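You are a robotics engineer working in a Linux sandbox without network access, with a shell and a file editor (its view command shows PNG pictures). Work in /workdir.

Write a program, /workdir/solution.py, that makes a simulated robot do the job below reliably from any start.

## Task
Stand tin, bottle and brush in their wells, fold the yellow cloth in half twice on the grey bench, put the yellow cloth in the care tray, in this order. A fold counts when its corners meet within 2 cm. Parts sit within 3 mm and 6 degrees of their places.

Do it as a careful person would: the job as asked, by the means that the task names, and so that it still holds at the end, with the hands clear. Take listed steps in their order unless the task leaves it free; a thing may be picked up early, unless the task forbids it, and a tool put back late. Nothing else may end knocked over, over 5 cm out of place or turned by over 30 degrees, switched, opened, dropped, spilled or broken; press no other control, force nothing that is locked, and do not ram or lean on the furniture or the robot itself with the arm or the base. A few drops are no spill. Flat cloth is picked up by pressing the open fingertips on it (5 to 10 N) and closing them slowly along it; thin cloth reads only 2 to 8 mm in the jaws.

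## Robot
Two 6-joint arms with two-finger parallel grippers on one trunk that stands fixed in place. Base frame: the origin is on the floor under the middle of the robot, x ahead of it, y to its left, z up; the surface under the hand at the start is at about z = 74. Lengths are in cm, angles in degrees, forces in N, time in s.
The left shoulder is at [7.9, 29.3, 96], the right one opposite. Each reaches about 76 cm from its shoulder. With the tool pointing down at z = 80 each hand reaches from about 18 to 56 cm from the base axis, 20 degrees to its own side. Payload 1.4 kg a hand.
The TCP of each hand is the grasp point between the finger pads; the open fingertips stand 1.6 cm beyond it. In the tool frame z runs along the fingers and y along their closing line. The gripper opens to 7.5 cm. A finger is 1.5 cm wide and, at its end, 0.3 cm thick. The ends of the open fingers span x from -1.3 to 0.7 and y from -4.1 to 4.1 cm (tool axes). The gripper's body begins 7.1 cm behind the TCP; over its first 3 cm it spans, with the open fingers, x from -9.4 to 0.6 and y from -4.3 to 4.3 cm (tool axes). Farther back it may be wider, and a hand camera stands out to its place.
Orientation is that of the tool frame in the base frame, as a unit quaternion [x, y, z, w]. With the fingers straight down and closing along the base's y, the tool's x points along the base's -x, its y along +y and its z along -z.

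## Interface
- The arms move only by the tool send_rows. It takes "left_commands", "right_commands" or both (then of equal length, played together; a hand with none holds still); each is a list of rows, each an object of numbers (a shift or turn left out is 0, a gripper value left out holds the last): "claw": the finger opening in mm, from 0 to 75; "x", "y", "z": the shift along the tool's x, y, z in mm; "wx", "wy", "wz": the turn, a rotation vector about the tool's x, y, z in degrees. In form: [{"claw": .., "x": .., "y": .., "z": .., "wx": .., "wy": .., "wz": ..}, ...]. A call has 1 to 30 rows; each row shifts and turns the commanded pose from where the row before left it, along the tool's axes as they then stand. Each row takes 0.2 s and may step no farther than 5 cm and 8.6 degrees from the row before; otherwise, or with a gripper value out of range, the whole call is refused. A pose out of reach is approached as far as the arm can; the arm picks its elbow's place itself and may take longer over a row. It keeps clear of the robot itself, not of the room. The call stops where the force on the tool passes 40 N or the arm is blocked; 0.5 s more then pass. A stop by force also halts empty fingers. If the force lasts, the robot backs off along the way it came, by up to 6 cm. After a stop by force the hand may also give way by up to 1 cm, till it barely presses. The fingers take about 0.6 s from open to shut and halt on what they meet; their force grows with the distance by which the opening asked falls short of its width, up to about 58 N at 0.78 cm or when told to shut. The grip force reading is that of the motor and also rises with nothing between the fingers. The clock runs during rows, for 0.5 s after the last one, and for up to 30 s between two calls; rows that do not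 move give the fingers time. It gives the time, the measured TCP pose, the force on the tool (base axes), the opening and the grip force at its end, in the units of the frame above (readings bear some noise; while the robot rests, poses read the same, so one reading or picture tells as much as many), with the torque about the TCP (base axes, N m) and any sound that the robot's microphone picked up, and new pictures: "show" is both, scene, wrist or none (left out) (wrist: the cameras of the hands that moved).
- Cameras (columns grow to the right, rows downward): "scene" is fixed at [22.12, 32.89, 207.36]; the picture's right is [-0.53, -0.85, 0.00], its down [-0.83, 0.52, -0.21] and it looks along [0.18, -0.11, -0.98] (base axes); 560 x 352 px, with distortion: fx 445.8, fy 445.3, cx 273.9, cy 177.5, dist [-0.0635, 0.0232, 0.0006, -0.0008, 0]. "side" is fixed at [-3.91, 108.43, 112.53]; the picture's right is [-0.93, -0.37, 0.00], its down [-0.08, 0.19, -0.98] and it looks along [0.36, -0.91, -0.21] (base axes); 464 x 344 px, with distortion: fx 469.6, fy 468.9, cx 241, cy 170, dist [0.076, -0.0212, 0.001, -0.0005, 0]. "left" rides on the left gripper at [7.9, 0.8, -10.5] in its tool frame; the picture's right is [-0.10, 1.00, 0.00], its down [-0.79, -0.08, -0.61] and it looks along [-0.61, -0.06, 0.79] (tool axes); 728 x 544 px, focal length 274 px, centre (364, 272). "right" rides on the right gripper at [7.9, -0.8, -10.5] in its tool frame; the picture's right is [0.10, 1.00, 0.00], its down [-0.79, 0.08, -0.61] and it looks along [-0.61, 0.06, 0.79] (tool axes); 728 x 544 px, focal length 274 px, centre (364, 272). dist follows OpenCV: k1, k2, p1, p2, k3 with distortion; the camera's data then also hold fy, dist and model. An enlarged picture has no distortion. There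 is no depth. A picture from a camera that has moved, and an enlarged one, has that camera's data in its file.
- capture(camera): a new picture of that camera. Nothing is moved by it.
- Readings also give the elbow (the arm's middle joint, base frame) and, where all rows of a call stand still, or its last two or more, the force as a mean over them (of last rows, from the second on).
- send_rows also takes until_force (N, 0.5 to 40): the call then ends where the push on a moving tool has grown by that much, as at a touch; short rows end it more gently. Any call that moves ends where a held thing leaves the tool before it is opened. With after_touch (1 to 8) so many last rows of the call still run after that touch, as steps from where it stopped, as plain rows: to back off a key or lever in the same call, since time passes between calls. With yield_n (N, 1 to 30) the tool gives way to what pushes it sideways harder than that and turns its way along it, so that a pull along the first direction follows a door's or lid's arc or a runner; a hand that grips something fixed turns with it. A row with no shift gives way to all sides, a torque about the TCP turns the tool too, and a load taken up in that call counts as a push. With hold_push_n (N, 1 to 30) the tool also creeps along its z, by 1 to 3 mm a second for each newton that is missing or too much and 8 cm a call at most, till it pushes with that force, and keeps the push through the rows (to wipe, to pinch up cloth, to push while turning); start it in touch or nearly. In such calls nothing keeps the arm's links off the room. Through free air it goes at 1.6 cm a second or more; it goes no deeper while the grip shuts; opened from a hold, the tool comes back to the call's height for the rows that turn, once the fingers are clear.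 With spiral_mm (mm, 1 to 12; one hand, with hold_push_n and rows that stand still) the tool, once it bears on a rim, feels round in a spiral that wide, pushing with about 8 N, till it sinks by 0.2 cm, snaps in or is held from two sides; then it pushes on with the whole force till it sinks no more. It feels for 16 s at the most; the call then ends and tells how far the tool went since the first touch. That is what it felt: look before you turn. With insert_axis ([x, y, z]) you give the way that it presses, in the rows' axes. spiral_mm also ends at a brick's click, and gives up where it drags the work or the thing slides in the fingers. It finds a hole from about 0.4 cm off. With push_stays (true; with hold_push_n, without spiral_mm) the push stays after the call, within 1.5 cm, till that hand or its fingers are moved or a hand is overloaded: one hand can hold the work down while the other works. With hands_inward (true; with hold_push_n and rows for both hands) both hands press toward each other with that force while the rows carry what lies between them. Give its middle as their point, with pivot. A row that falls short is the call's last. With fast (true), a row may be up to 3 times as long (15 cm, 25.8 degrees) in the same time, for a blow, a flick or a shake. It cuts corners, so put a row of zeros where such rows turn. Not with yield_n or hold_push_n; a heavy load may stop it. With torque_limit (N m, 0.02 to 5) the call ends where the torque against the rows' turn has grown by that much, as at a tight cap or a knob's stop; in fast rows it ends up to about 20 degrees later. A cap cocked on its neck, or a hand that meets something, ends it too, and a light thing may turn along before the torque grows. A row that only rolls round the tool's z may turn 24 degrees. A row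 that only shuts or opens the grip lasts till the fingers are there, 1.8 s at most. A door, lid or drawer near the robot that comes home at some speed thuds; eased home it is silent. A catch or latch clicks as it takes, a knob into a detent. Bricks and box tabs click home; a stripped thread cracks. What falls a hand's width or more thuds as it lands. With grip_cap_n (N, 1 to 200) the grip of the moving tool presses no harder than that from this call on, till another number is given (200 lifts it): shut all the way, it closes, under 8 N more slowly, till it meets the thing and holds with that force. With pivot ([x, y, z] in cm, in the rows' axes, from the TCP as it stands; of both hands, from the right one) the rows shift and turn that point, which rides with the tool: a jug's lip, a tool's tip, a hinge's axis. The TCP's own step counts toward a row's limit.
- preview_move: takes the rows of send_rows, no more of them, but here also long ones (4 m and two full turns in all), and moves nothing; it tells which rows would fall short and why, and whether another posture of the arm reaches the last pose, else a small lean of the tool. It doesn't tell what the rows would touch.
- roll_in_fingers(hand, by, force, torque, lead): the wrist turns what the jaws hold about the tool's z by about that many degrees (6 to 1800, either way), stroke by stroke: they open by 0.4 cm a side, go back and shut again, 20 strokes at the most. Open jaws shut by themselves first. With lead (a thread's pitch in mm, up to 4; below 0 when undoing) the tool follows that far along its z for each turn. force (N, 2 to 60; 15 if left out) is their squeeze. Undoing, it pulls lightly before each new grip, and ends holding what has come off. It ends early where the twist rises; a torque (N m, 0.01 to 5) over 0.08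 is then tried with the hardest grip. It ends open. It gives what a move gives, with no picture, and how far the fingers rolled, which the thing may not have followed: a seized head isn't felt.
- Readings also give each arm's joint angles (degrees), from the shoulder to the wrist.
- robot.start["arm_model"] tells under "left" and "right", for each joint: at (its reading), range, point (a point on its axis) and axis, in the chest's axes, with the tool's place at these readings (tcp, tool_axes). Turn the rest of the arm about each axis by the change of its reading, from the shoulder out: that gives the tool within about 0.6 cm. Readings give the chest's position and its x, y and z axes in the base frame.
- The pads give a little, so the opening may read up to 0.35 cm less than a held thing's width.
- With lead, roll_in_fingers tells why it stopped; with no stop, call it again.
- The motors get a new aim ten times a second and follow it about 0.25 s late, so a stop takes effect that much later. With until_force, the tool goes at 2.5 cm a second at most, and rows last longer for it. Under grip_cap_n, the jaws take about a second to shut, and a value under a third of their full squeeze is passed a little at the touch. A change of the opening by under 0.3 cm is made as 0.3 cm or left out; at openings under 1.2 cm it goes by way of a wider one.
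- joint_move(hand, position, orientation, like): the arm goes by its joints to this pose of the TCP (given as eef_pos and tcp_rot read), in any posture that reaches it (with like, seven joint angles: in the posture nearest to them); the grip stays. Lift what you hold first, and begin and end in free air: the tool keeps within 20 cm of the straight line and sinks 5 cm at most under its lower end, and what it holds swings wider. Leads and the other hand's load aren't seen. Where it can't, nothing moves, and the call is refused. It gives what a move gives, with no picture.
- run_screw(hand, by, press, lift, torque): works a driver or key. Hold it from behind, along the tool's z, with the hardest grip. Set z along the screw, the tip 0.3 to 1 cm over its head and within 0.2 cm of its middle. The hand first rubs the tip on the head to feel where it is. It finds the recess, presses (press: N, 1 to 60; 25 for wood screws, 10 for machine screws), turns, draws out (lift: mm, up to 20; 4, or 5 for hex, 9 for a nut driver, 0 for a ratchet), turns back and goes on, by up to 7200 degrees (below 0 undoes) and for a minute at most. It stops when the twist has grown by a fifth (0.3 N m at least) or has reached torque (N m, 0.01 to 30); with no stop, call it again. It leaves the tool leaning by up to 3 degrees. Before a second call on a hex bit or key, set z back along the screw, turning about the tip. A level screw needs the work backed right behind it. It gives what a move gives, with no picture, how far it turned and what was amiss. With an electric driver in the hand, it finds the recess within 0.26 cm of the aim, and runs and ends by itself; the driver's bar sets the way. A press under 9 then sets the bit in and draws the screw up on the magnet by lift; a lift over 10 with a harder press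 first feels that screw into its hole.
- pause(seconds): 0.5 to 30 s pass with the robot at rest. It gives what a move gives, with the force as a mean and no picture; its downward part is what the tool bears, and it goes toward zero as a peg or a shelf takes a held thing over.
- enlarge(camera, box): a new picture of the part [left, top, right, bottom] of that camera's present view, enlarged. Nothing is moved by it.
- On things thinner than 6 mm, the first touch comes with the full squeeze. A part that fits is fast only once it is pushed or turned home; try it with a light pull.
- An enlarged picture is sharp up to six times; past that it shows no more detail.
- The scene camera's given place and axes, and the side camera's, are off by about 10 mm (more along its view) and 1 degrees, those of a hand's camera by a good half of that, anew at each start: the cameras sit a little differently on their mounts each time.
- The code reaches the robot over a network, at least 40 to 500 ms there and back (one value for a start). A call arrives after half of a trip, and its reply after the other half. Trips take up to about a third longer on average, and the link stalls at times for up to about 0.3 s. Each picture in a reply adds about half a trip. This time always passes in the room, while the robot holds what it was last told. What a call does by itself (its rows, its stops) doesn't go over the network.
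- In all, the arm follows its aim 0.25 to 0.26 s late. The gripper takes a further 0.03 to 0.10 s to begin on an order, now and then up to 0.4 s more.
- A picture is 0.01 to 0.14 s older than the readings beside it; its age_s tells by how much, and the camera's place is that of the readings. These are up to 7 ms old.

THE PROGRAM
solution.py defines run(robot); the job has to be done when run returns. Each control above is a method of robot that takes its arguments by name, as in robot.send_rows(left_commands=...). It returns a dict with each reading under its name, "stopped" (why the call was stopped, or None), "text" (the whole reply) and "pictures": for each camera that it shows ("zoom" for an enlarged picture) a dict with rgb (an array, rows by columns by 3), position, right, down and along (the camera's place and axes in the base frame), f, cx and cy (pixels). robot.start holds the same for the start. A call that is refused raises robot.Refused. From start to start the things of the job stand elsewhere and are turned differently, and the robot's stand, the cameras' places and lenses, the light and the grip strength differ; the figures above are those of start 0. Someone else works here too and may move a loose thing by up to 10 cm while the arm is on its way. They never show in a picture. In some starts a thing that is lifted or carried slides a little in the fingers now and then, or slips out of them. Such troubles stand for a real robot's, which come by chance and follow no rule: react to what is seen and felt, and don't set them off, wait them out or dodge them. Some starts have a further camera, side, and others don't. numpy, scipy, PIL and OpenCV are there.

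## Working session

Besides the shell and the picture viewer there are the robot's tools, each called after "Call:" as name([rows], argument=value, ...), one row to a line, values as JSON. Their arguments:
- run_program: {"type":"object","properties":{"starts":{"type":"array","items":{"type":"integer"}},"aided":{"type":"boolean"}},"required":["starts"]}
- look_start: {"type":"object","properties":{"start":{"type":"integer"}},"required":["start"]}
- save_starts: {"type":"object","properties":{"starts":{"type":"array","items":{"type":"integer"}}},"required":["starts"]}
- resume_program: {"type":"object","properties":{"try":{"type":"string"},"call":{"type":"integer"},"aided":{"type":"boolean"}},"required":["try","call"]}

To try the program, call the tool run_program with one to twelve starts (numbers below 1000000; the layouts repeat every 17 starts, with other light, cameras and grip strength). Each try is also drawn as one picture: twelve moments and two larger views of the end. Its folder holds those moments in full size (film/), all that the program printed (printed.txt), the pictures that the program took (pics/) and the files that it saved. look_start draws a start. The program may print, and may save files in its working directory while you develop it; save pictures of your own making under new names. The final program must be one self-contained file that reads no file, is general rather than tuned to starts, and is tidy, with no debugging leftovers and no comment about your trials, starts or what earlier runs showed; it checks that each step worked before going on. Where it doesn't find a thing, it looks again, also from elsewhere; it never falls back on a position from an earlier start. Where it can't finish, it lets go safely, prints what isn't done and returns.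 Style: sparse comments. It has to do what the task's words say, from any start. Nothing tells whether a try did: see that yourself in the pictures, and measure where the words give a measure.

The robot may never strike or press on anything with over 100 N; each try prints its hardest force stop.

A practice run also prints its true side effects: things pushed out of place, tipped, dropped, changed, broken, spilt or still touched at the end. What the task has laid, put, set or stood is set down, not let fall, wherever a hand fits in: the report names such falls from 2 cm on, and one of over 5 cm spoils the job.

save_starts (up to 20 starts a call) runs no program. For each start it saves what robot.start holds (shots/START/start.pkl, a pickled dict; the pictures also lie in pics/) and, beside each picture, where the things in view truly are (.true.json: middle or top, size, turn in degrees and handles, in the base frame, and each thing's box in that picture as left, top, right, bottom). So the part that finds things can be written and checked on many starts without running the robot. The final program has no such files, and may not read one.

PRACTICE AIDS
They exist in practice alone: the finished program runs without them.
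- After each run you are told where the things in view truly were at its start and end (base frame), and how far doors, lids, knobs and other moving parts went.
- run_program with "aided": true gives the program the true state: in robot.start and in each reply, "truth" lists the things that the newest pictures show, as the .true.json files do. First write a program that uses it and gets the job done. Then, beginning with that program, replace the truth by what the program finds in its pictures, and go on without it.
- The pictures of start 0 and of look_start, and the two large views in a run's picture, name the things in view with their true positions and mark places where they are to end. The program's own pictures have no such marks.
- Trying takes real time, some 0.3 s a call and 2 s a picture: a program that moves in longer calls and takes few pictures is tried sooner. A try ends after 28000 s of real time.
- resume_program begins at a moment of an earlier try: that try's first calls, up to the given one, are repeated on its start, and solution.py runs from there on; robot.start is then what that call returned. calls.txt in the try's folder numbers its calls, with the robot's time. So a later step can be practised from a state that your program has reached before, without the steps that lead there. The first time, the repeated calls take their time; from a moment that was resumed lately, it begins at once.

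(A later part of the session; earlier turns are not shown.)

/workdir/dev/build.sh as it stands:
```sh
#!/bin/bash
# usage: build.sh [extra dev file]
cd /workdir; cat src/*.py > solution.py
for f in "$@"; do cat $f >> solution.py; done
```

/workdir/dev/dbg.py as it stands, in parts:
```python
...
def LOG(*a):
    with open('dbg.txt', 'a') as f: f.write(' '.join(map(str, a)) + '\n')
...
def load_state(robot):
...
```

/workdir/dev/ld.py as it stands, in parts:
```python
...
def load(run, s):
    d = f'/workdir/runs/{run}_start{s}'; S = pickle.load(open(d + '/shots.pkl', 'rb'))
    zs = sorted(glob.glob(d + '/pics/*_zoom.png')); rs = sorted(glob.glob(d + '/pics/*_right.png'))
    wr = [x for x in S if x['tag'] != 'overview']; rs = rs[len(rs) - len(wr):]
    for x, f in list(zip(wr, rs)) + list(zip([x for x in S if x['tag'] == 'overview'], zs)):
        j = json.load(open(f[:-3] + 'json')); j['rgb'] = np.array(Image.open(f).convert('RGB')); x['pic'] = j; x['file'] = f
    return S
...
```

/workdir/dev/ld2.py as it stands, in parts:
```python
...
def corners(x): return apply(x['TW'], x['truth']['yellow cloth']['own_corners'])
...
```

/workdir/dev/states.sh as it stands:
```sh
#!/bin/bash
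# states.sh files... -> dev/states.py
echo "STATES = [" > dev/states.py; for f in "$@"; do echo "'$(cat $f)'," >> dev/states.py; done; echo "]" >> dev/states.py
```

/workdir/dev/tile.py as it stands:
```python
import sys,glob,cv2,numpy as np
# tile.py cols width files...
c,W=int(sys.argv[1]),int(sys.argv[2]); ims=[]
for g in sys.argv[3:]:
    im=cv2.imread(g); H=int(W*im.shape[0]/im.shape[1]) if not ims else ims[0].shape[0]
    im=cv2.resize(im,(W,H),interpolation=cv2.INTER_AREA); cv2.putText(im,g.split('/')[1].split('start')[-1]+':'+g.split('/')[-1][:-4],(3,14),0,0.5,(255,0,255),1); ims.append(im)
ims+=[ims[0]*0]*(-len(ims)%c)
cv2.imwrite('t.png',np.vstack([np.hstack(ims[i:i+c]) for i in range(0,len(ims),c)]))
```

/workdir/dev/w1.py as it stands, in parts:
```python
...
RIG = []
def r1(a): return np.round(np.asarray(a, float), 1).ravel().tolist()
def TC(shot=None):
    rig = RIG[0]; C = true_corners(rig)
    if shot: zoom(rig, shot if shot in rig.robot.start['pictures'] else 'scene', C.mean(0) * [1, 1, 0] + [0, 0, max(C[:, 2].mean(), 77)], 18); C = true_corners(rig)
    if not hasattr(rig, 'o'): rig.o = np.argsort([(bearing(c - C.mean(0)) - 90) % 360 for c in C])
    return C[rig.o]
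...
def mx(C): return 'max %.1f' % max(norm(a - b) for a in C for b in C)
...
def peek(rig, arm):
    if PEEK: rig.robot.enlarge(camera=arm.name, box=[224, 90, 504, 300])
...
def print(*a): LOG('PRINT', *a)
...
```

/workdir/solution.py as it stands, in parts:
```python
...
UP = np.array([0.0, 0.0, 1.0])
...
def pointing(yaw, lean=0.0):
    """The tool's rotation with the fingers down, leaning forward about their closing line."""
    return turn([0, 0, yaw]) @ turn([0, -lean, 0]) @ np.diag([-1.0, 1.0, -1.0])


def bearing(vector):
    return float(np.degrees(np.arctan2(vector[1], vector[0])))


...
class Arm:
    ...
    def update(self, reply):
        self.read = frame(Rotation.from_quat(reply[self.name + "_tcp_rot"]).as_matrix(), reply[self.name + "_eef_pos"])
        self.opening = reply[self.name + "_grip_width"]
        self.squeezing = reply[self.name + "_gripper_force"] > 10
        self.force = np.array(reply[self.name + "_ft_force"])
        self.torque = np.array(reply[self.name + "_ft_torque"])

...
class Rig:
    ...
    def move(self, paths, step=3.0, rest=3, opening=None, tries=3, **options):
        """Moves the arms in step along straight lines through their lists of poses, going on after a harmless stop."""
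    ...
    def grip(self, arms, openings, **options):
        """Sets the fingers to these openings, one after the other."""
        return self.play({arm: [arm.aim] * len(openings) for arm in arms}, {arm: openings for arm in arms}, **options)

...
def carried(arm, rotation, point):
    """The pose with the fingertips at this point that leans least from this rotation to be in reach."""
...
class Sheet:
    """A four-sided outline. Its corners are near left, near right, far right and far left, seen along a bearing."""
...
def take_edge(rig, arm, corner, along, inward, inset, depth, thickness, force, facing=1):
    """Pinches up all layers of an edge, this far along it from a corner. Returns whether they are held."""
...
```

View /workdir/runs/053_start0/film.png

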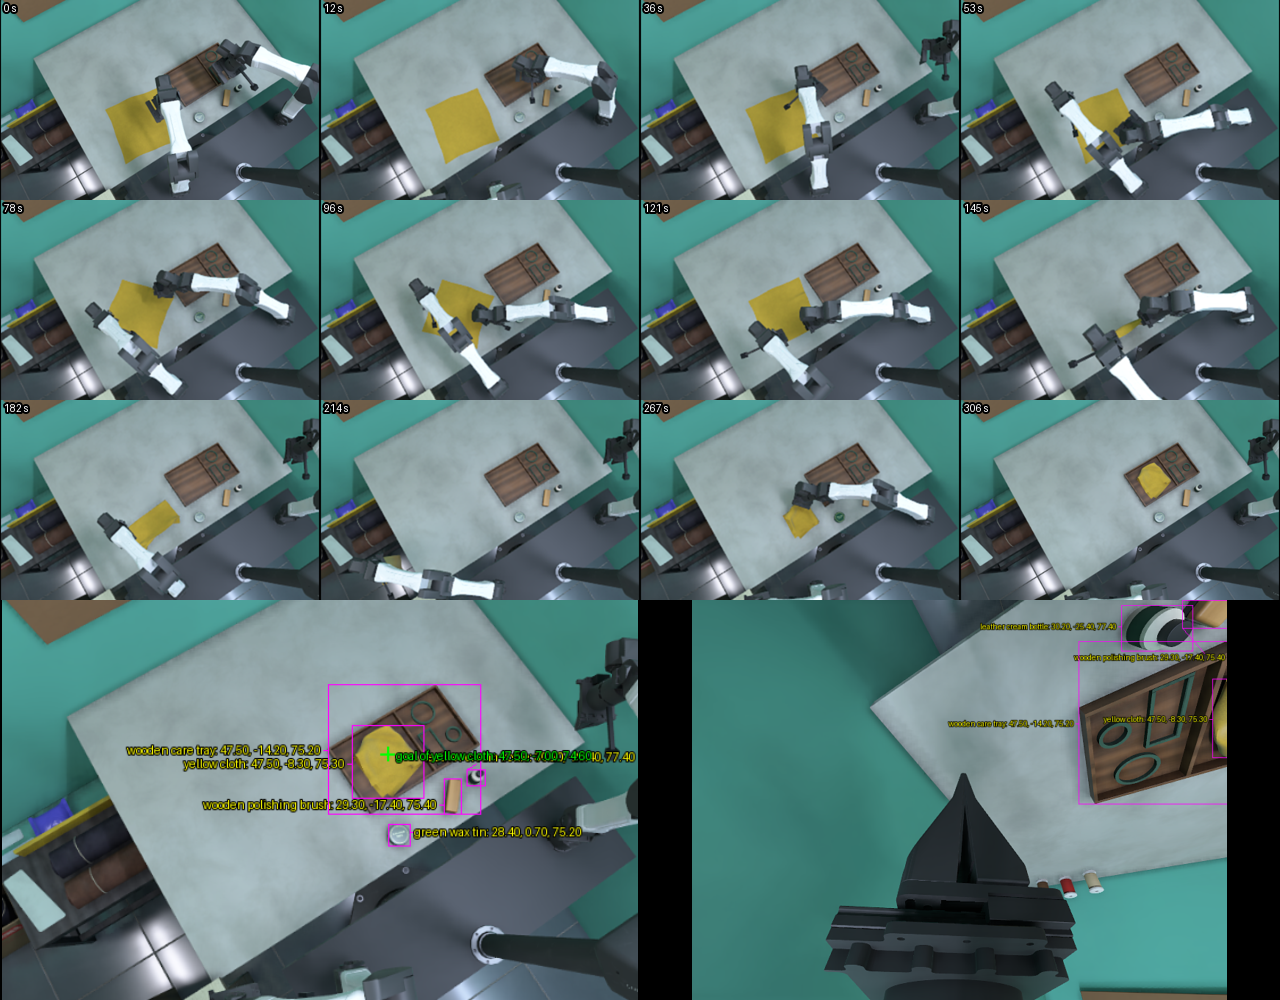

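```bash
cd /workdir; cat dev/y4.py; for r in 042 043; do grep -l "OVERHANG" runs/${r}_start*/solution.py | head -1; done; for d in runs/042_start* runs/043_start*; do echo $d; grep -vE "^  #|sighting|CLOTH_CORNER|FIND_|TAKE_CORN|STRIP|SEE_SH|STATE" $d/dbg.txt | cut -c1-170 | tail -7; done 2>/dev/null | head -90
```

```text
MODE, OVERHANG, FLAP, SLANT = 'loop', 2.6, 1.6, 45
def slanted(point, way, slant, lean=0.0):
    return tip_pose(point, turn(slant * np.cross(way, UP)) @ pointing(bearing(way) + 90, lean))

def take_top(rig, arm, corner, along, inward, inset):
    for look in (True, False):
        pose = scoop_pose(arm, corner + inset * along + 1.7 * inward, inward, bearing(along), 6.7, 0.0, range(0, 41, 5))
        pose = shifted(pose, 0.3 * UP)
        if look:
            hover(rig, {arm: pose}, 4, 7.4)
            rig.settle([arm], 0.2, 0.7, 2)
            seen = cloth_corner(rig.look(arm), corner, -unit(inward + along), 3, 0.3)
            corner = corner if seen is None else seen
    press = Press(rig, {arm: pose}, 10)
    press.shut({arm: inward})
    press.rise(3)
    C = TC(); LOG('TAKE_EDGE top', arm.opening, r1((C[order()[0]] - tip_of(arm.pose)) @ np.array([inward, along, UP]).T))
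    return arm.opening > CLOTH_HELD

def pull_to_edge(rig, strip, edge):
    arm = rig.left
    if not take_edge(rig, arm, strip.corners[0], strip.far, strip.right, 6.5, END_DEPTH, END_RISE, END_FORCE):
        raise Unfinished('no grip')
    point = on_bench(tip_of(arm.pose)); point[1] = edge[1] + OVERHANG - 3.3
    rig.move({arm: [carried(arm, pointing(0), point + 3 * UP - 3 * LEFT)]}, step=1.5)
    side = bench_edge(rig.look(arm), edge - 16 * AHEAD, edge + 10 * AHEAD, 3)
    edge = side[0] if side else edge
    point[1] = edge[1] + OVERHANG - 3.3
    rig.move({arm: [carried(arm, pointing(0), point + 1.8 * UP)]}, step=1.0)
    let_cloth_go(rig, {arm: -LEFT}, 4.5)
    strip = see_sheet(rig, arm, point - 12 * LEFT, strip.length, strip.width, 4.0)
    C = TC(); ye = rig.tray[1, 3] + 73.5
    LOG('PULLED over', r1(C[[0, 3], 1] - ye), 'z', r1(C[[0, 3], 2] - BENCH), 'seen', r1(strip.corners[0, 1] - edge[1]), 'edge', r1(edge[1] - ye), sdir(C), g1(C))
    return strip, edge

def take_end(rig, strip, edge):
    arm, way = rig.left, strip.right
    root = crossing((edge, AHEAD), (strip.corners[0] + END_INSET * strip.far, way))
    overhang = (root - strip.corners[0]) @ way

    def under(out, height, opening=7.2):
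        upward = way * np.cos(np.radians(slant)) + UP * np.sin(np.radians(slant))
        return slanted(root - out * way + height * UP + opening / 2 * upward, way, slant, lean)

    for slant, lean in [(slant, lean) for slant in range(SLANT, 24, -5) for lean in range(0, 26, 5)]:
        if all(arm.reaches(under(*stop), 0.5) for stop in ((overhang + 1, 2.5), (overhang + 1, -2), (1, 0.5, 0))):
            break
    else:
        raise Unfinished("the bench's edge is out of reach")
    rig.move({arm: [under(overhang - 2, 9), under(overhang + 1, 2.5)]}, opening=7.2)
    rig.settle([arm], 0.2, 0.7, 2)
    corner = cloth_corner(rig.look(arm), strip.corners[0], -unit(way + strip.far), 3, 0.4)
    if corner is not None:
        root = root + (corner - strip.corners[0]) @ strip.far * strip.far
    deep, out = min(1.8, 7.2 * np.sin(np.radians(slant)) - 1.5), max(overhang - FLAP - 0.4, 0.5)
    rig.move({arm: [under(overhang + 1, -deep), under(out + 0.5, -deep)]}, step=1.2, rest=1)
    rig.move({arm: [under(out + 0.5, -0.3), under(out, 0.5)]}, step=0.6)
    openings = list(np.arange(6.6, 1.2, -0.6)) + [0] * 4
    rig.play({arm: [arm.aim_for(under(out, 0.5, max(opening, 0.3))) for opening in openings]}, {arm: openings})
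    C = TC(); peek(rig, arm); LOG('TAKE_END slant', slant, 'lean', lean, 'w', arm.opening, 'tool', r1(apply(inverse(arm.pose), C[[0, 3]]) - FINGERTIP))
    if not CLOTH_HELD < arm.opening < 0.6: raise Unfinished('no sandwich')

def let_end_go(rig, arm, way):
    pose = arm.as_true(arm.goal, arm.errors)
    upward = pose[:3, 1] * np.sign(pose[:3, 1] @ way)
    openings = [1.3, 2, 2.7, 3.4, 4.1, 4.5, 4.5]
    rig.play({arm: [arm.aim_for(shifted(pose, opening / 2 * upward)) for opening in openings]}, {arm: openings})
    rig.move({arm: [shifted(pose, 2.25 * upward - out * way + height * UP) for out, height in ((4.5, 0.5), (6, 7))]}, step=0.6)

def lay_in_four(rig, strip, edge, corner):
    arm, way = rig.left, -LEFT
    depth, hem, slant, low = {'loop': (4.2, 2.8, 0, 2.1), 'top': (8.4, 6.9, 0, 2.1), 'sand': (FLAP, FLAP, 40, 1.2)}[MODE]
    drop = strip.length - depth + 0.5

    def follow(point, way, path, **options):
        poses = [slanted(point + out * way + height * UP, way, slant) for out, height, slant in path]
        rig.move({arm: [carried(arm, pose[:3, :3], tip_of(pose)) for pose in poses]}, **options)

    def held(corner, way):
        return corner + END_INSET * np.cross(UP, way) + hem * way

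    drag = turn([0, 0, -np.degrees((strip.width / 2 - END_INSET) / 22)]) @ way
    end = held(corner, way) + (drop - 4) * way
    brink = crossing((end, unit(drag + way)), (edge, AHEAD))
    follow(on_bench(tip_of(arm.pose)), way, [(0, 7, 0)], step=1.2, rest=0)
    follow(brink, way, [(-3, drop - 6, 0), (-4, drop + 3, 0), (-10, drop + 3, 0), (-10, 12, 0)], step=2.0, rest=2)
    C = TC('side'); LOG('HUNG', r1(C[1] - C[2]))
    follow(brink, way, [(0, 8, 0), (12, LOW, 0), (26, LOW, 0)], step=1.5, rest=0)
    follow(end, way, [(0, LOW, 0)], step=1.5, rest=2)
    LOOKED(rig, corner, way)
    for stop, radius in (((15, 11.5, 0), 10), ((8, 9.5, slant / 3), 5), ((4, 6.3, slant * 0.75), 3)):
        follow(held(corner, way), way, [stop], step=1.2)
        view, along = rig.look(arm), np.cross(UP, way)
        seen = cloth_corner(view, corner, -unit(way + along), radius, 0.3)
        if seen is not None:
            corner = seen
            side = fit_side(cloth_outline(view, 0.3), corner + 0.5 * along, corner + 14 * along, 2.5)
            way = np.cross(side[1], UP) if side and radius > 3 else way
    if seen is None:
        raise Unfinished("the strip's free end was not seen")
    follow(held(corner, way), way, [(2.2, low + 2.4, slant), (0.5, low + 0.8, slant), (0, low, slant)], step=1.0)
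    rig.settle([arm], 0.15, 1.0, 2)
    if MODE == 'sand': let_end_go(rig, arm, way)
    else: let_cloth_go(rig, {arm: way}, 4.5 if MODE == 'loop' else 7.4)
    return corner + strip.width / 2 * (way + np.cross(UP, way)), way
wrapf('lay_in_four', _four)

def fold_again(rig, middle, size, hand, place, way):
    park(rig, rig.right)
    edge = find_edge(rig, on_bench([middle[0], 52]), LEFT, 14, 0)
    strip = see_sheet(rig, rig.left, middle, size, size / 2, 4.0)
    if MODE == 'loop': ok = take_edge(rig, rig.left, strip.corners[0], strip.far, strip.right, END_INSET, END_DEPTH, END_RISE, END_FORCE)
    elif MODE == 'top': ok = take_top(rig, rig.left, strip.corners[0], strip.far, strip.right, END_INSET)
    else:
        seen, edge = pull_to_edge(rig, strip, edge); take_end(rig, seen, edge); ok = True
    if not ok: raise Unfinished('not held')
    return lay_in_four(rig, strip, edge, place - size / 4 * (way + np.cross(UP, way)))

@guarded
def run(robot):
    global END_INSET, MODE, LOW
    rig, k = begin(robot)
    MODE = ('loop', 'top', 'sand')[k % 3]; END_INSET = (3.5, 5)[k // 3 % 2]; LOW = 7; LOG('V', MODE, END_INSET)
    do_cloth(rig, 1, -90)
runs/043_start0/solution.py
runs/042_start0
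V 3 0 9
LAY_IN_TWO (True, ([-1.2, -0.1, 0.0], [1.2, 0.5, 0.3]))
TAKE_EDGE (True, 0.43, 'from tip', [-0.6, -2.4, 1.1, -0.1, -1.6, -0.2])
LANDED [3.7, -2.0] ('free', [5.6, 1.6, -0.4], 'dir -90')
LAY_IN_FOUR (('hT', [0.7, 0.8, 1.4], 'hB', [1.3, 2.2, 0.5], 'fT', [6.6, 1.4, 0.0], 'max 6.7'), 'dir -91')
TAKE_EDGE (True, 0.38, ('hT', [1.4, 0.7, 0.5], 'hB', [1.1, 2.4, 0.5], 'fT', [6.3, 2.0, 0.0], 'max 6.6'))
LAY_IN_TRAY (('hT', [1.2, 1.1, 0.6], 'hB', [0.2, 2.7, 0.5], 'fT', [5.2, 3.9, 0.0], 'max 6.5'), 'at', [-10.0, 10.4, 0.4])
runs/042_start1
V 4.5 0 9
LAY_IN_TWO (True, ([0.5, 0.3, 0.3], [0.4, 1.1, 0.6]))
TAKE_EDGE (True, 0.38, 'from tip', [-3.4, -3.2, 1.0, -2.4, -2.7, 0.7])
LANDED [4.1, -0.6] ('free', [7.6, 2.1, 0.0], 'dir -90')
LAY_IN_FOUR (('hT', [1.9, -1.5, 0.0], 'hB', [3.0, -0.9, 0.1], 'fT', [8.0, 2.3, 0.0], 'max 8.3'), 'dir -105')
TAKE_EDGE (True, 0.27, ('hT', [3.4, -2.2, 0.0], 'hB', [3.1, -1.3, 0.0], 'fT', [7.9, 2.3, 0.0], 'max 8.2'))
LAY_IN_TRAY (('hT', [3.8, -2.6, 0.0], 'hB', [3.2, -1.7, 0.2], 'fT', [1.7, 0.1, 0.0], 'max 4.6'), 'at', [-6.1, 14.2, 0.8])
runs/042_start10
V 4.5 22 9
LAY_IN_TWO (True, ([-0.3, -0.1, 0.4], [0.5, 0.9, 0.7]))
TAKE_EDGE (True, 0.3, 'from tip', [-2.0, -3.5, 2.8, -2.4, -2.5, -0.2])
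LANDED [-1.0, -9.3] ('free', [0.4, 0.1, 0.1], 'dir -90')
LAY_IN_FOUR (('hT', [-3.2, -1.0, 0.9], 'hB', [-1.3, 1.9, 1.1], 'fT', [0.4, 0.1, 0.1], 'max 3.8'), 'dir -86')
TAKE_EDGE (True, 0.34, ('hT', [-2.5, -1.2, 0.2], 'hB', [-1.1, 1.9, 0.8], 'fT', [0.4, 0.1, 0.1], 'max 3.5'))
LAY_IN_TRAY (('hT', [4.8, -2.0, -0.2], 'hB', [6.1, 2.1, 0.1], 'fT', [0.4, -0.0, -0.2], 'max 6.5'), 'at', [-7.7, 12.6, 0.8])
runs/042_start11
V 6.5 22 9
LAY_IN_TWO (True, ([-0.1, 0.0, 0.3], [0.5, 0.6, 0.6]))
TAKE_EDGE (True, 0.22, 'from tip', [-3.9, -4.4, -1.1, -3.4, -4.3, -0.8])
LANDED [2.7, -5.1] ('free', [-0.2, -0.2, 0.1], 'dir -90')
LAY_IN_FOUR (('hT', [-1.8, 0.2, 1.5], 'hB', [-0.2, 0.5, 1.6], 'fT', [-0.2, -0.2, 0.1], 'max 2.3'), 'dir -100')
TAKE_EDGE (True, 0.33, ('hT', [-1.7, -0.9, 0.8], 'hB', [-0.9, 0.3, 1.7], 'fT', [-0.3, -0.2, 0.1], 'max 2.1'))
LAY_IN_TRAY (('hT', [3.8, -3.6, -2.1], 'hB', [4.2, -1.5, -1.7], 'fT', [1.0, -0.8, -2.0], 'max 5.6'), 'at', [-5.6, 15.0, 1.3])
runs/042_start2
V 6.5 0 9
LAY_IN_TWO (True, ([-0.2, -0.4, 0.4], [0.9, 0.4, 0.4]))
TAKE_EDGE (True, 0.36, 'from tip', [-3.7, -6.4, 1.8, -3.8, -4.1, -0.7])
LANDED [0.5, -2.4] ('free', [3.3, 2.9, 0.0], 'dir -90')
LAY_IN_FOUR (('hT', [-0.0, -1.3, 0.0], 'hB', [-0.6, 0.6, 0.2], 'fT', [3.4, 2.8, 0.0], 'max 5.3'), 'dir -89')
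TAKE_EDGE (True, 0.86, ('hT', [0.9, -1.1, 0.0], 'hB', [0.1, 0.5, 0.2], 'fT', [3.1, 3.2, 0.0], 'max 4.8'))
LAY_IN_TRAY (('hT', [2.7, -2.5, -0.3], 'hB', [1.1, -0.1, 0.1], 'fT', [0.3, 0.0, -0.2], 'max 3.7'), 'at', [-6.6, 14.9, 0.9])
runs/042_start3
V 3 16 9
LAY_IN_TWO (True, ([0.3, 0.2, 0.4], [0.4, 0.9, 0.5]))
TAKE_EDGE (True, 0.25, 'from tip', [-1.4, -3.3, 1.5, -0.4, -2.1, 1.2])
LANDED [2.3, -8.9] ('free', [-0.0, -0.4, 0.2], 'dir -90')
LAY_IN_FOUR (('hT', [-2.6, -1.0, 2.0], 'hB', [-2.1, 0.8, 1.6], 'fT', [0.1, -0.4, 0.2], 'max 3.4'), 'dir -98')
TAKE_EDGE (True, 0.31, ('hT', [-0.6, -2.5, 1.8], 'hB', [-0.7, -0.2, 0.9], 'fT', [0.1, -0.4, 0.2], 'max 3.1'))
LAY_IN_TRAY (('hT', [7.7, -2.5, -2.0], 'hB', [7.3, -0.0, -1.8], 'fT', [0.7, -0.1, -2.0], 'max 8.3'), 'at', [-7.2, 13.7, 1.2])
runs/042_start4
V 4.5 16 9
LAY_IN_TWO (True, ([0.2, -0.3, 0.2], [0.7, 0.6, 0.5]))
TAKE_EDGE (True, 0.3, 'from tip', [-2.5, -3.7, 2.2, -2.3, -2.7, -0.5])
LANDED [1.1, -8.9] ('free', [0.2, -0.1, 0.2], 'dir -90')
LAY_IN_FOUR (('hT', [-3.1, -0.5, 2.7], 'hB', [-2.4, 1.9, 1.3], 'fT', [0.1, -0.1, 0.2], 'max 4.1'), 'dir -93')
TAKE_EDGE (True, 0.29, ('hT', [-2.2, -0.8, 1.9], 'hB', [-2.1, 1.6, 1.2], 'fT', [0.2, 0.0, 0.2], 'max 3.1'))
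LAY_IN_TRAY (('hT', [4.8, -0.6, -0.7], 'hB', [4.7, 1.2, -0.9], 'fT', [1.0, -0.2, -1.3], 'max 4.9'), 'at', [-6.6, 14.7, 1.3])
runs/042_start5
V 6.5 16 9
LAY_IN_TWO (True, ([0.1, -0.2, 0.2], [0.6, 0.7, 0.6]))
TAKE_EDGE (True, 0.83, 'from tip', [-3.4, -4.3, 0.5, -2.3, -3.5, -2.4])
LANDED [-0.2, -12.4] ('free', [0.4, -0.2, 0.2], 'dir -90')
LAY_IN_FOUR (('hT', [-3.3, -1.1, 0.0], 'hB', [0.0, 2.4, 0.6], 'fT', [0.3, -0.2, 0.2], 'max 4.9'), 'dir -87')
TAKE_EDGE (True, 0.32, ('hT', [-2.8, -1.6, 0.0], 'hB', [0.2, 2.4, 0.5], 'fT', [0.4, -0.2, 0.2], 'max 5.1'))
LAY_IN_TRAY (('hT', [5.8, -1.7, -2.1], 'hB', [9.3, 2.0, -1.9], 'fT', [0.4, -0.3, -0.7], 'max 9.7'), 'at', [-6.5, 13.8, 1.6])
runs/042_start6
V 3 0 12
LAY_IN_TWO (True, ([-0.4, -0.4, 0.3], [1.0, 0.5, 0.7]))
TAKE_EDGE (True, 0.44, 'from tip', [-1.4, -3.8, 1.1, -1.3, -2.2, -0.1])
LANDED [3.7, -3.0] ('free', [1.6, -0.5, -0.3], 'dir -90')
LAY_IN_FOUR (('hT', [-0.5, -0.7, 1.2], 'hB', [-0.1, 0.9, 0.1], 'fT', [1.7, -0.2, 0.0], 'max 2.5'), 'dir -101')
TAKE_EDGE (True, 0.31, ('hT', [1.3, -0.8, 0.0], 'hB', [0.5, 1.2, 0.2], 'fT', [1.7, -0.1, 0.0], 'max 2.1'))
LAY_IN_TRAY (('hT', [1.4, -1.5, -0.1], 'hB', [1.2, 1.1, 0.2], 'fT', [1.6, -0.5, 0.0], 'max 2.6'), 'at', [-5.7, 13.7, 0.8])
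runs/042_start7
V 4.5 0 12
LAY_IN_TWO (True, ([0.1, -0.1, 0.2], [0.6, 0.6, 0.8]))
TAKE_EDGE (True, 0.41, 'from tip', [-3.1, -4.0, 1.3, -2.3, -3.1, 0.9])
LANDED [0.3, -2.3] ('free', [7.5, 5.8, 0.0], 'dir -90')
LAY_IN_FOUR (('hT', [1.9, -1.3, 0.0], 'hB', [1.7, 0.5, 0.2], 'fT', [8.8, 6.2, 0.5], 'max 10.8'), 'dir -115')
TAKE_EDGE (True, 0.38, ('hT', [2.1, -1.0, 0.0], 'hB', [2.3, 0.7, 0.2], 'fT', [9.4, 5.0, 0.4], 'max 10.6'))
LAY_IN_TRAY (('hT', [2.5, -1.1, 0.0], 'hB', [2.5, 0.6, 0.3], 'fT', [3.1, -0.3, 0.0], 'max 3.1'), 'at', [-4.8, 14.2, 0.8])
runs/042_start8
V 6.5 0 12
LAY_IN_TWO (True, ([-0.4, -0.3, 0.1], [0.4, 0.6, 0.6]))
TAKE_EDGE (True, 0.59, 'from tip', [-2.6, -2.1, 2.1, -3.5, -3.5, -0.2])
LANDED [-1.9, -5.6] ('free', [0.1, 2.9, 0.0], 'dir -90')
UNFINISHED the strip's free end was not seen
runs/042_start9
V 3 22 9
LAY_IN_TWO (True, ([0.4, 0.1, 0.1], [0.3, 0.9, 0.6]))
TAKE_EDGE (True, 0.32, 'from tip', [-0.8, -3.1, 1.2, -0.2, -2.0, 1.2])
```

```bash
cd /workdir; for d in runs/043_start*; do echo $d $(grep '^V ' $d/dbg.txt); grep -E "^(PULLED|TAKE_END|HUNG|LAY_IN_FOUR|UNF)" $d/dbg.txt | tr -d "[](),'" | cut -c1-130; done; sed -n 1,30p dev/after2.py
```

```text
runs/043_start0 V loop 3.5
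HUNG 4.0 -2.4 0.8
LAY_IN_FOUR hT -0.3 -0.4 0.7 hB -0.1 1.1 0.3 fT 1.0 0.1 -0.1 max 1.6 dir -84
runs/043_start1 V top 3.5
HUNG 2.9 -3.1 0.7
LAY_IN_FOUR hT 2.4 -0.1 0.9 hB 5.7 0.3 0.2 fT 1.4 -0.8 -0.1 max 5.7 dir -90
runs/043_start10 V top 5
HUNG -0.4 -1.3 1.8
LAY_IN_FOUR hT 4.2 -0.9 0.3 hB 10.0 -1.1 0.2 fT 2.1 -1.9 0.4 max 10.1 dir -92
runs/043_start11 V sand 5
PULLED over 4.1 3.7 z -1.1 -1.1 seen 1.0 edge 1.6 dir -91 -1.0 0.4 0.0 0.4 0.6 0.7
TAKE_END slant 45 lean 20 w 0.29 tool 3.3 0.4 -4.0 1.2 0.0 -2.4
HUNG 4.5 -1.6 -0.2
LAY_IN_FOUR hT 0.7 3.9 3.0 hB 0.1 1.2 0.3 fT 1.9 5.7 0.0 max 6.0 dir -88
runs/043_start2 V sand 3.5
PULLED over 3.0 3.1 z 0.1 -0.9 seen -0.0 edge 0.6 dir -88 -1.4 -0.1 1.0 1.0 0.2 0.7
TAKE_END slant 45 lean 20 w 0.0 tool 3.4 3.4 -1.1 2.5 3.1 0.8
UNFINISHED no sandwich
runs/043_start3 V loop 5
HUNG -0.4 -1.0 1.2
LAY_IN_FOUR hT 0.2 -1.5 -0.1 hB 0.2 0.2 0.2 fT 0.9 -1.1 0.0 max 1.7 dir -97
runs/043_start4 V top 5
HUNG -0.6 -1.0 0.4
LAY_IN_FOUR hT 2.4 -1.2 -0.2 hB 6.0 -1.0 0.1 fT 0.7 -1.0 -0.2 max 6.1 dir -90
runs/043_start5 V sand 5
PULLED over 3.6 2.7 z -0.2 -0.8 seen 2.3 edge 1.3 dir -80 0.0 0.9 0.6 0.5 1.1 0.8
TAKE_END slant 45 lean 10 w 0.14 tool 2.2 1.9 -0.9 4.1 1.8 -0.4
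HUNG 0.4 3.3 8.9
LAY_IN_FOUR hT 0.8 -6.1 0.2 hB 7.6 -23.1 1.9 fT 4.8 -9.2 0.4 max 24.4 dir -64
UNFINISHED the cloth was not seen lying as it should
runs/043_start6 V loop 3.5
HUNG 3.2 -1.6 0.8
LAY_IN_FOUR hT 0.2 -1.2 2.0 hB 0.2 0.5 0.2 fT 1.0 -0.7 -0.1 max 2.5 dir -89
runs/043_start7 V top 3.5
HUNG 2.6 -1.0 0.5
LAY_IN_FOUR hT 2.4 -0.3 0.2 hB 5.8 0.0 0.1 fT 0.9 -0.2 -0.1 max 5.8 dir -87
UNFINISHED the cloth was not seen lying as it should
runs/043_start8 V sand 3.5
PULLED over 3.5 2.8 z -2.1 -2.4 seen 1.9 edge 0.9 dir -92 -1.5 0.7 0.3 0.7 0.5 0.7
TAKE_END slant 45 lean 20 w 0.26 tool 1.8 1.1 -4.7 -0.1 0.3 -0.4
HUNG 0.6 0.2 0.1
LAY_IN_FOUR hT -0.2 -0.8 -0.2 hB 1.6 1.9 0.1 fT 0.9 -0.6 -0.2 max 3.3 dir -86
runs/043_start9 V loop 5
HUNG 1.0 0.5 0.6
LAY_IN_FOUR hT -0.6 0.3 0.3 hB -0.4 2.0 -0.1 fT 0.6 -0.5 -0.2 max 2.7 dir -89
import sys,glob,re,subprocess
# after2.py run starts tag:offset,... cols width : zoom pictures by their order in the log
run,starts,spec,cols,w=sys.argv[1:6]; fs=[]
for s in starts.split(','):
    d=f'runs/{run}_start{s}'; z=sorted(glob.glob(d+'/pics/*_zoom.png')); n=0; at={}
    for l in open(d+'/dbg.txt'):
        if ' enlarge ' in l: n+=1
        elif not l.startswith(' '): at.setdefault(l.split(' ')[0],[]).append(n-1)
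    for t in spec.split(','):
        t,k,o=(t.split(':')+['0','0'])[:3]
        try: fs.append(z[at[t][int(k)]+int(o)])
        except Exception: fs.append(z[0])
subprocess.run(['python3','dev/tile.py',cols,w]+fs)
```

```bash
cd /workdir; diff <(cat src/*.py) runs/042_start3/solution.py | grep '^>' | tail -42 | cut -c1-210; grep -n "def lay_in_four" -A32 runs/042_start3/solution.py | head -60 | cut -c1-190
```

```text
>         r = f(*a, **k)
>         if after: LOG(name.upper(), after(r, b, *a))
>         return r
>     globals()[name] = g
> def mx(C): return 'max %.1f' % max(norm(a - b) for a in C for b in C)
> def _cc(r, b, view, guess, *a):
>     if r is None: return 'None'
>     C = TC(); d = np.linalg.norm((C - r)[:, :2], axis=1); return [(int(i), r1((r - C[i])[:2]), r1(C[i, 2] - BENCH)) for i in np.argsort(d)[:2] if d[i] < 3]
> wrapf('cloth_corner', _cc)
> wrapf('find_edge', lambda r, b, rig, g, o, *a: r1((r - rig.tray[:3, 3] - [-24.5, 73.5, 0]) @ o))
> wrapf('find_cloth', lambda r, b, rig: (r1((r.corners - TC())[:2, :2]), r1([r.length, r.width])))
> wrapf('take_corners', lambda r, b, rig, c: (r is not None, rig.left.opening, rig.right.opening, [rel(C, tip_of(a.pose), AHEAD) for a, C in zip(rig.arms, TC('side'))]))
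> def g1(C): return r1(C[0] - C[3]), r1(C[1] - C[2])
> wrapf('lay_in_two', lambda r, b, rig, *a: (r is not None, g1(TC('side'))))
> def sdir(C): return 'dir %.0f' % bearing(C[1] + C[2] - C[0] - C[3])
> def peek(rig, arm):
>     if PEEK: rig.robot.enlarge(camera=arm.name, box=[224, 90, 504, 300])
> PEEK = True
> HAND = 1
> def order(): return ([0, 3], [1, 2]) if HAND > 0 else ([1, 2], [0, 3])
> def stack(way, shot=None):
>     C = TC(shot); h, f = order(); M = np.array([way, HAND * np.cross(UP, way), UP])
>     return 'hT', r1(M @ (C[h[0]] - C[f[1]])), 'hB', r1(M @ (C[h[1]] - C[f[1]])), 'fT', r1(M @ (C[f[0]] - C[f[1]])), mx(C)
> def _take(r, b, rig, arm, corner, along, inward, *a):
>     peek(rig, arm); C = TC()
>     if arm is rig.right: return r, arm.opening, stack(rig.way)
>     return r, arm.opening, 'from tip', r1((C[order()[0]] - tip_of(arm.pose)) @ np.array([inward, along, UP]).T)
> wrapf('take_edge', _take)
> def LOOKED(rig, corner, way):
>     C = TC('side'); rig.looked = 'free', r1(np.array([way, HAND * np.cross(UP, way), UP]) @ np.subtract(*C[order()[1]])), 'dir %.0f' % bearing(way)
>     if not hasattr(rig, 'first'): rig.first = 1; LOG('LANDED', r1((C[order()[1][1]] - corner)[:2]), rig.looked)
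> def _four(r, b, rig, *a):
>     rig.way = r[1]; peek(rig, rig.left); return stack(r[1], 'side'), 'dir %.0f' % bearing(r[1])
> wrapf('lay_in_four', _four)
> wrapf('lay_in_tray', lambda r, b, rig, *a: (park(rig, rig.right), stack(AHEAD if BY_CORNER and HAND < 0 else -LEFT, 'scene'), 'at', r1(apply(inverse(rig.tray), TC().mean(0))))[1:])
> def begin(robot):
>     k = layout(robot); rig = setup(robot); rig.k = k; RIG.append(rig); TC(); return rig, k
> @guarded
>     global END_INSET, ROLL, END_DRAG, LOW
>     rig, k = begin(robot)
>     END_INSET = (3, 4.5, 6.5)[k % 3]; ROLL, END_DRAG = [(0, 20), (16, 14), (0, 20), (22, 14)][k // 3]; LOW = 9 if k // 3 != 2 else 12; LOG('V', END_INSET, ROLL, LOW)
>     do_cloth(rig, 1, -90)
1482:def lay_in_four(rig, strip, corner):
1483-    """Turns the strip over, drags its free end to this corner, and brings the held end back on to it."""
1484-    arm, way, drop = rig.left, -LEFT, strip.length - END_DEPTH + 0.5
1485-
1486-    def follow(point, way, path, yaw=None, **options):
1487-        rotation = pointing(bearing(way) + 90 if yaw is None else yaw)
1488-        rig.move({arm: [carried(arm, rotation, point + out * way + height * UP) for out, height in path]}, **options)
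1489-
1490-    def held(corner, way):
1491-        return corner + END_INSET * np.cross(UP, way) + END_HEM * way
1492-
1493-    # The strip trails askew behind a hand that holds it off its middle.
1494-    drag = turn([0, 0, -np.degrees((strip.width / 2 - END_INSET) / 18)]) @ way
1495-    end = held(corner, way) + (drop - 4) * way
1496-    if ROLL:
1497-        follow(end, drag, [(-drop - END_DRAG - 8, 8), (-drop - END_DRAG - 16, ROLL)], 0, step=1.5, rest=2)
1498-        follow(end, drag, [(-drop - END_DRAG, ROLL), (-END_DRAG - 5, LOW), (0, LOW)], 0, step=1.2, rest=2)
1499-    else:
1500-        follow(on_bench(tip_of(arm.pose)), way, [(1, 7), (3, 16), (3, 25), (3, drop + 5)], step=1.2, rest=0)
1501-        follow(end, drag, [(-drop - END_DRAG, drop + 4)], 0, step=1.5, rest=8)
1502-        follow(end, drag, [(-drop - END_DRAG + 3, drop), (-drop - END_DRAG + 10, drop - 5), (-END_DRAG - 3, LOW), (0, LOW)], 0, step=1.2, rest=2)
1503-    LOOKED(rig, corner, way)
1504-    for stop, radius in (((15, 11.5), 9), ((8, 9.5), 5), ((4, 6.3), 3)):
1505-        follow(held(corner, way), way, [stop], step=1.0)
1506-        view, along = rig.look(arm), np.cross(UP, way)
1507-        seen = cloth_corner(view, corner, -unit(way + along), radius, 0.3)
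1508-        if seen is not None:
1509-            corner = seen
1510-            side = fit_side(cloth_outline(view, 0.3), corner + 0.5 * along, corner + 14 * along, 2.5)
1511-            way = np.cross(side[1], UP) if side and radius > 3 else way
1512-    if seen is None:
1513-        raise Unfinished("the strip's free end was not seen")
1514-    follow(held(corner, way), way, [(2.2, 4.5), (0.5, 2.9), (0, 2.1)], step=1.0)
```

```bash
cd /workdir; python3 dev/after2.py 053 0,3,16 TAKE_CORNERS,LAY_IN_TWO,TAKE_EDGE,LAY_IN_FOUR:0:-1 4 400; grep -E "^(LAY_IN|TAKE_E|TRACE)" runs/053_start{0,3,16}/dbg.txt | cut -c1-330 | tr -d "[](),'"
```

```text
runs/053_start0/dbg.txt:LAY_IN_TWO True 2.6 1.0 0.2 2.8 -1.9 -0.1
runs/053_start0/dbg.txt:TAKE_EDGE True 0.26 from tip -2.2 -2.2 0.7 -1.9 -4.8 -1.1
runs/053_start0/dbg.txt:TRACE fold -1.9 2.8 -0.1 | press -1.9 2.8 -0.1 | shut -1.9 2.8 -0.1 | moved T 0.0 0.0 B 0.0 0.0 | rise -1.9 2.8 -0.1 | h0 -2.1 2.7 -0.1 | h1 -0.9 1.1 1.0 | h2 -1.4 0.2 0.9 | h3 -0.2 -0.4 1.4 | d0 -0.0 -1.3 1.8 | d1 -3.1 -2.0 1.0 | d2 -2.1 -1.8 0.8
runs/053_start0/dbg.txt:LAY_IN_FOUR hT -0.1 2.5 0.8 hB 1.1 0.7 0.7 fT 2.1 -1.9 0.7 max 4.9 dir -91
runs/053_start3/dbg.txt:LAY_IN_TWO True 1.9 -0.0 0.2 -2.2 -0.1 1.8
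runs/053_start3/dbg.txt:TAKE_EDGE True 0.36 from tip -3.0 -2.5 0.4 -2.9 -2.6 -2.4
runs/053_start3/dbg.txt:TRACE fold -0.1 -2.2 1.8 | press -0.1 -2.2 1.8 | shut 0.0 -3.1 0.2 | moved T 0.4 -0.8 B 0.3 0.1 | rise 0.0 -3.1 0.2 | h0 0.7 -4.7 0.0 | h1 -3.8 -0.8 0.5 | h2 -1.4 -0.5 1.0 | h3 -4.8 -3.3 2.3 | d0 -0.8 -3.7 2.5 | d1 -2.9 -4.9 1.6 | d2 -2.8 -3.4 1.5
runs/053_start3/dbg.txt:LAY_IN_FOUR hT 1.0 1.9 0.7 hB 2.1 3.3 0.2 fT 3.4 -2.8 1.5 max 6.4 dir -105
runs/053_start16/dbg.txt:LAY_IN_TWO True -0.7 -1.4 0.0 0.8 -0.8 0.1
runs/053_start16/dbg.txt:TAKE_EDGE True 0.31 from tip -1.1 -1.9 3.1 -1.1 -1.7 0.1
runs/053_start16/dbg.txt:TRACE fold -0.8 0.8 0.1 | press -0.8 0.8 0.1 | shut -0.8 0.8 0.1 | moved T 0.2 -0.1 B 0.2 -0.1 | rise -0.9 0.9 0.1 | h0 -1.1 0.5 0.2 | h1 -2.1 0.6 -1.0 | h2 -2.3 0.8 -0.9 | h3 -1.8 -0.4 -0.5 | d0 -4.4 -0.6 -0.5 | d1 0.6 -1.0 -0.2 | d2 0.1 -0.8 0.2
runs/053_start16/dbg.txt:LAY_IN_FOUR hT 1.1 -2.0 0.3 hB 0.6 -0.9 0.1 fT -0.1 -0.8 -0.1 max 2.3 dir -100
```

View /workdir/t.png

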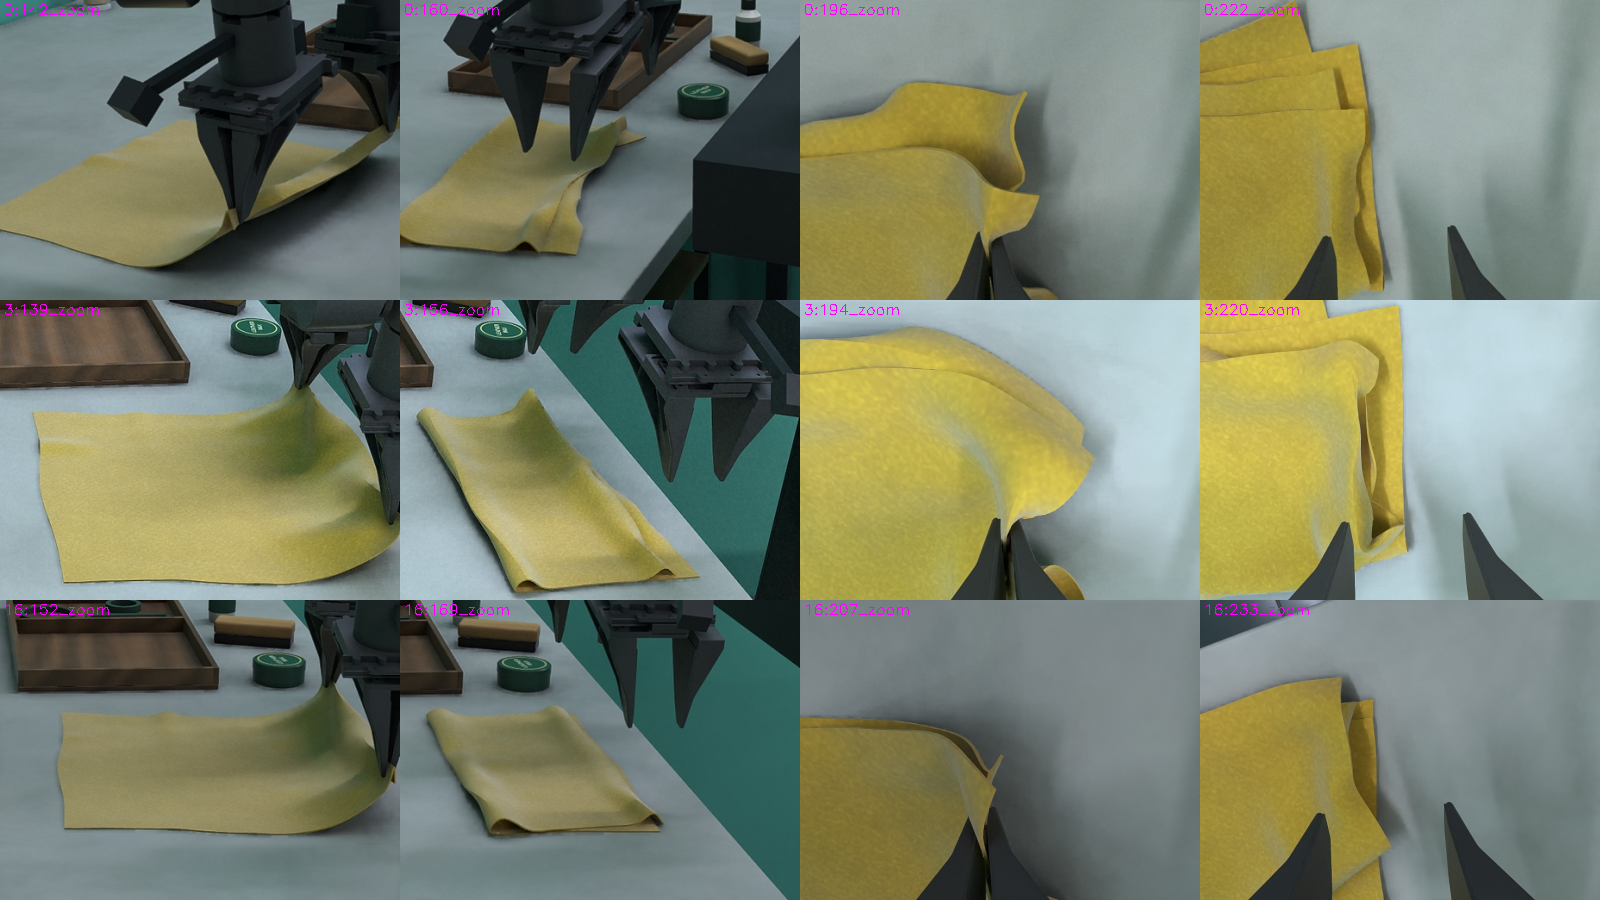

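```bash
cd /workdir; python3 - <<'E'
import pickle
S=pickle.load(open('runs/053_start16/shots.pkl','rb'))
for s in (S[0],S[-6],S[-1]): print(s['truth'].get('yellow cloth'))
E
cat > dev/r0.py <<'E'
# resumed experiments: common part
def resumed(robot):
    rig, extra = load_state(robot); RIG.append(rig)
    strip = Sheet.__new__(Sheet); strip.__dict__.update(extra.get('strip') or extra.get('stack'))
    return rig, strip, extra.get('place')
def pairs(tag, shot=None):
    C = TC(shot); LOG(tag, 'L', r1(C[0] - C[3]), 'R', r1(C[1] - C[2]), 'RB-LB', r1(C[2] - C[3]), mx(C)); return C
E
cat > dev/r1.py <<'E'
INSET, DEPTH = 3.0, 3.6
@guarded
def run(robot):
    rig, strip, place = resumed(robot); arm = rig.left
    pairs('START')
    assert take_edge(rig, arm, strip.corners[1], strip.far, -strip.right, INSET, DEPTH, 0.35, 12)
    C = pairs('TAKEN'); way = -strip.right
    end = strip.corners[0] + INSET * strip.far - (DEPTH - 1.5) * way
    def go(path, **o): rig.move({arm: [carried(arm, pointing(bearing(strip.far)), end + out * way + h * UP) for out, h in path]}, **o)
    go([(-22, 7), (-16, 9.5), (-10, 9.5)], step=1.2); pairs('MID', 'side')
    go([(-5, 7), (-1.5, 4), (0, 2.5)], step=1.2); pairs('OVER', 'side'); peek(rig, arm)
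    rig.grip([arm], [1.3, 2, 3, 4, 4, 4]); pairs('OPEN', 'side'); peek(rig, arm)
    go([(0, 1.0), (6, 0.9), (7, 6)], step=0.8); pairs('WIPED', 'side')
    go([(0, 8)]); peek(rig, arm)
E
dev/states.sh runs/053_start{1,2,4,5,6,7,9,12,14,16}/strip.state; dev/build.sh dev/dbg.py dev/w1.py dev/states.py dev/r0.py dev/r1.py; python3 -c "import ast;ast.parse(open('solution.py').read())"; grep LAY_IN_TWO runs/053_start*/dbg.txt | tr -d "[](),"
```

```text
{'name': 'yellow cloth', 'centre': [57.4, 11.6, 74.1], 'corners': [[41.7, -2.9, 74.1], [72.0, -3.6, 74.1], [72.2, 26.6, 74.1], [41.8, 27.4, 74.1]], 'top_z': 74.2, 'own_corners': [[41.8, 27.4, 74.1], [41.7, -2.9, 74.1], [72.0, -3.6, 74.1], [72.2, 26.6, 74.1]], 'lies_open': 1.0}
{'name': 'yellow cloth', 'centre': [41.8, 2.8, 76.5], 'corners': [[49.0, -3.9, 75.6], [51.0, 11.1, 74.1], [36.3, 14.2, 74.8], [34.3, -3.1, 75.3]], 'top_z': 85.8, 'own_corners': [[36.3, 14.2, 74.8], [37.0, 13.9, 74.6], [35.6, 3.2, 83.2], [35.4, 3.3, 85.5]], 'lies_open': 0.3}
{'name': 'yellow cloth', 'centre': [57.9, -23.6, 75.3], 'corners': [[51.9, -31.4, 75.0], [64.3, -29.0, 76.8], [65.8, -17.8, 74.7], [50.7, -16.4, 74.9]], 'top_z': 77.9, 'own_corners': [[50.7, -16.4, 74.9], [51.8, -16.3, 74.8], [51.5, -16.4, 75.0], [49.9, -17.7, 74.7]], 'lies_open': 0.25}
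runs/053_start0/dbg.txt:LAY_IN_TWO True 2.6 1.0 0.2 2.8 -1.9 -0.1
runs/053_start1/dbg.txt:LAY_IN_TWO True 0.4 -0.6 0.4 0.8 -0.1 0.2
runs/053_start12/dbg.txt:LAY_IN_TWO True -1.1 -1.8 0.0 0.7 -0.8 0.1
runs/053_start14/dbg.txt:LAY_IN_TWO True -1.3 -2.5 0.1 1.4 -1.5 0.1
runs/053_start16/dbg.txt:LAY_IN_TWO True -0.7 -1.4 0.0 0.8 -0.8 0.1
runs/053_start2/dbg.txt:LAY_IN_TWO True -1.3 -2.0 0.0 1.0 -1.1 0.1
runs/053_start3/dbg.txt:LAY_IN_TWO True 1.9 -0.0 0.2 -2.2 -0.1 1.8
runs/053_start4/dbg.txt:LAY_IN_TWO True 0.2 -1.1 0.6 0.8 -0.5 0.2
runs/053_start5/dbg.txt:LAY_IN_TWO True 0.4 -0.6 0.4 0.2 -0.2 0.1
runs/053_start6/dbg.txt:LAY_IN_TWO True 0.5 -0.9 0.4 0.7 -0.4 0.2
runs/053_start7/dbg.txt:LAY_IN_TWO True 0.6 -0.7 0.5 0.6 -0.3 0.2
runs/053_start9/dbg.txt:LAY_IN_TWO True -0.6 -1.2 0.2 0.6 -0.6 0.0
```

Call:
resume_program(try="053_start5", call=147, aided=true)

```text
start 5: the program ran to its end; ended at 228 s after 35 calls; force stops 0; side effects: none; picture: runs/054_start5/film.png
truly, at the start (base frame, cm): green wax tin middle [39.3, -16.3, 75.2], turned -105.0 degrees; wooden polishing brush middle [40.0, -29.9, 75.4], turned 47.0 degrees; leather cream bottle middle [40.9, -39.4, 77.4], turned -84.0 degrees; yellow cloth middle [54.2, 11.4, 74.1], its own corners [[38.5, 27.0, 74.1], [38.6, -3.2, 74.1], [69.0, -3.7, 74.1], [68.9, 26.6, 74.1]], 100% lying open; grey bench top [73.7, -9.7, 74.0], turned -90.0 degrees; care tray top [57.5, -17.0, 74.6], turned -90.0 degrees
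truly, at the end (base frame, cm): green wax tin middle [39.3, -16.3, 75.2], turned -105.0 degrees; wooden polishing brush middle [40.0, -29.9, 75.4], turned 47.0 degrees; leather cream bottle middle [40.9, -39.4, 77.4], turned -84.0 degrees; yellow cloth middle [44.0, 21.1, 74.5], its own corners [[36.7, 30.0, 74.1], [36.4, 28.8, 74.7], [37.3, 26.9, 74.1], [36.9, 26.4, 74.2]], 28% lying open; grey bench top [73.7, -9.7, 74.0], turned -90.0 degrees; care tray top [57.5, -17.0, 74.6], turned -90.0 degrees; rolled leather strap middle [55.0, 20.3, 48.1], turned -90.0 degrees
```

```bash
cd /workdir; grep -vE "^  #" runs/054_start5/dbg.txt | tr -d "[](),'"; awk -F'real=' '/real=/{split($2,a," "); s+=a[1]} END{print "real", s}' runs/054_start5/dbg.txt; ls -la --time-style=+%H:%M:%S runs/054_start5/pics | tail -14 | awk '{print $6,$7}' | grep png; python3 dev/tile.py 4 400 $(ls runs/054_start5/pics/*zoom.png | tail -8)
```

```text
resumed off by -0.03  0.01 -0.01  0.01  0.   -0.02
START L 0.4 -0.6 0.4 R 0.2 -0.2 0.1 RB-LB 0.5 -30.3 0.0 max 30.5
CLOTH_CORNER 2 -0.1 -0.1 0.1 1 -0.3 0.1 0.2
TAKE_EDGE True 0.65 from tip 25.3 -3.3 -3.1 25.9 -3.6 -3.5
TAKEN L 0.3 -0.6 0.4 R 0.1 0.4 0.8 RB-LB 1.5 -27.3 4.2 max 27.7
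MID L 0.3 -0.6 0.4 R 0.0 0.5 0.8 RB-LB 0.3 -12.8 10.0 max 16.4
OVER L -0.2 -0.5 0.2 R 0.0 0.4 0.7 RB-LB -0.0 -3.1 3.4 max 4.9
OPEN L -0.4 -0.5 0.1 R 0.2 1.8 -0.9 RB-LB -0.8 0.8 1.8 max 3.2
WIPED L -0.4 -0.5 0.1 R 0.3 1.2 -0.6 RB-LB -0.9 1.9 0.6 max 3.6
real 127.5
00:00:00 203_zoom.png
00:00:00 205_zoom.png
00:00:00 206_zoom.png
00:00:00 208_zoom.png
00:00:00 209_zoom.png
00:00:00 211_zoom.png
00:00:00 214_zoom.png
```

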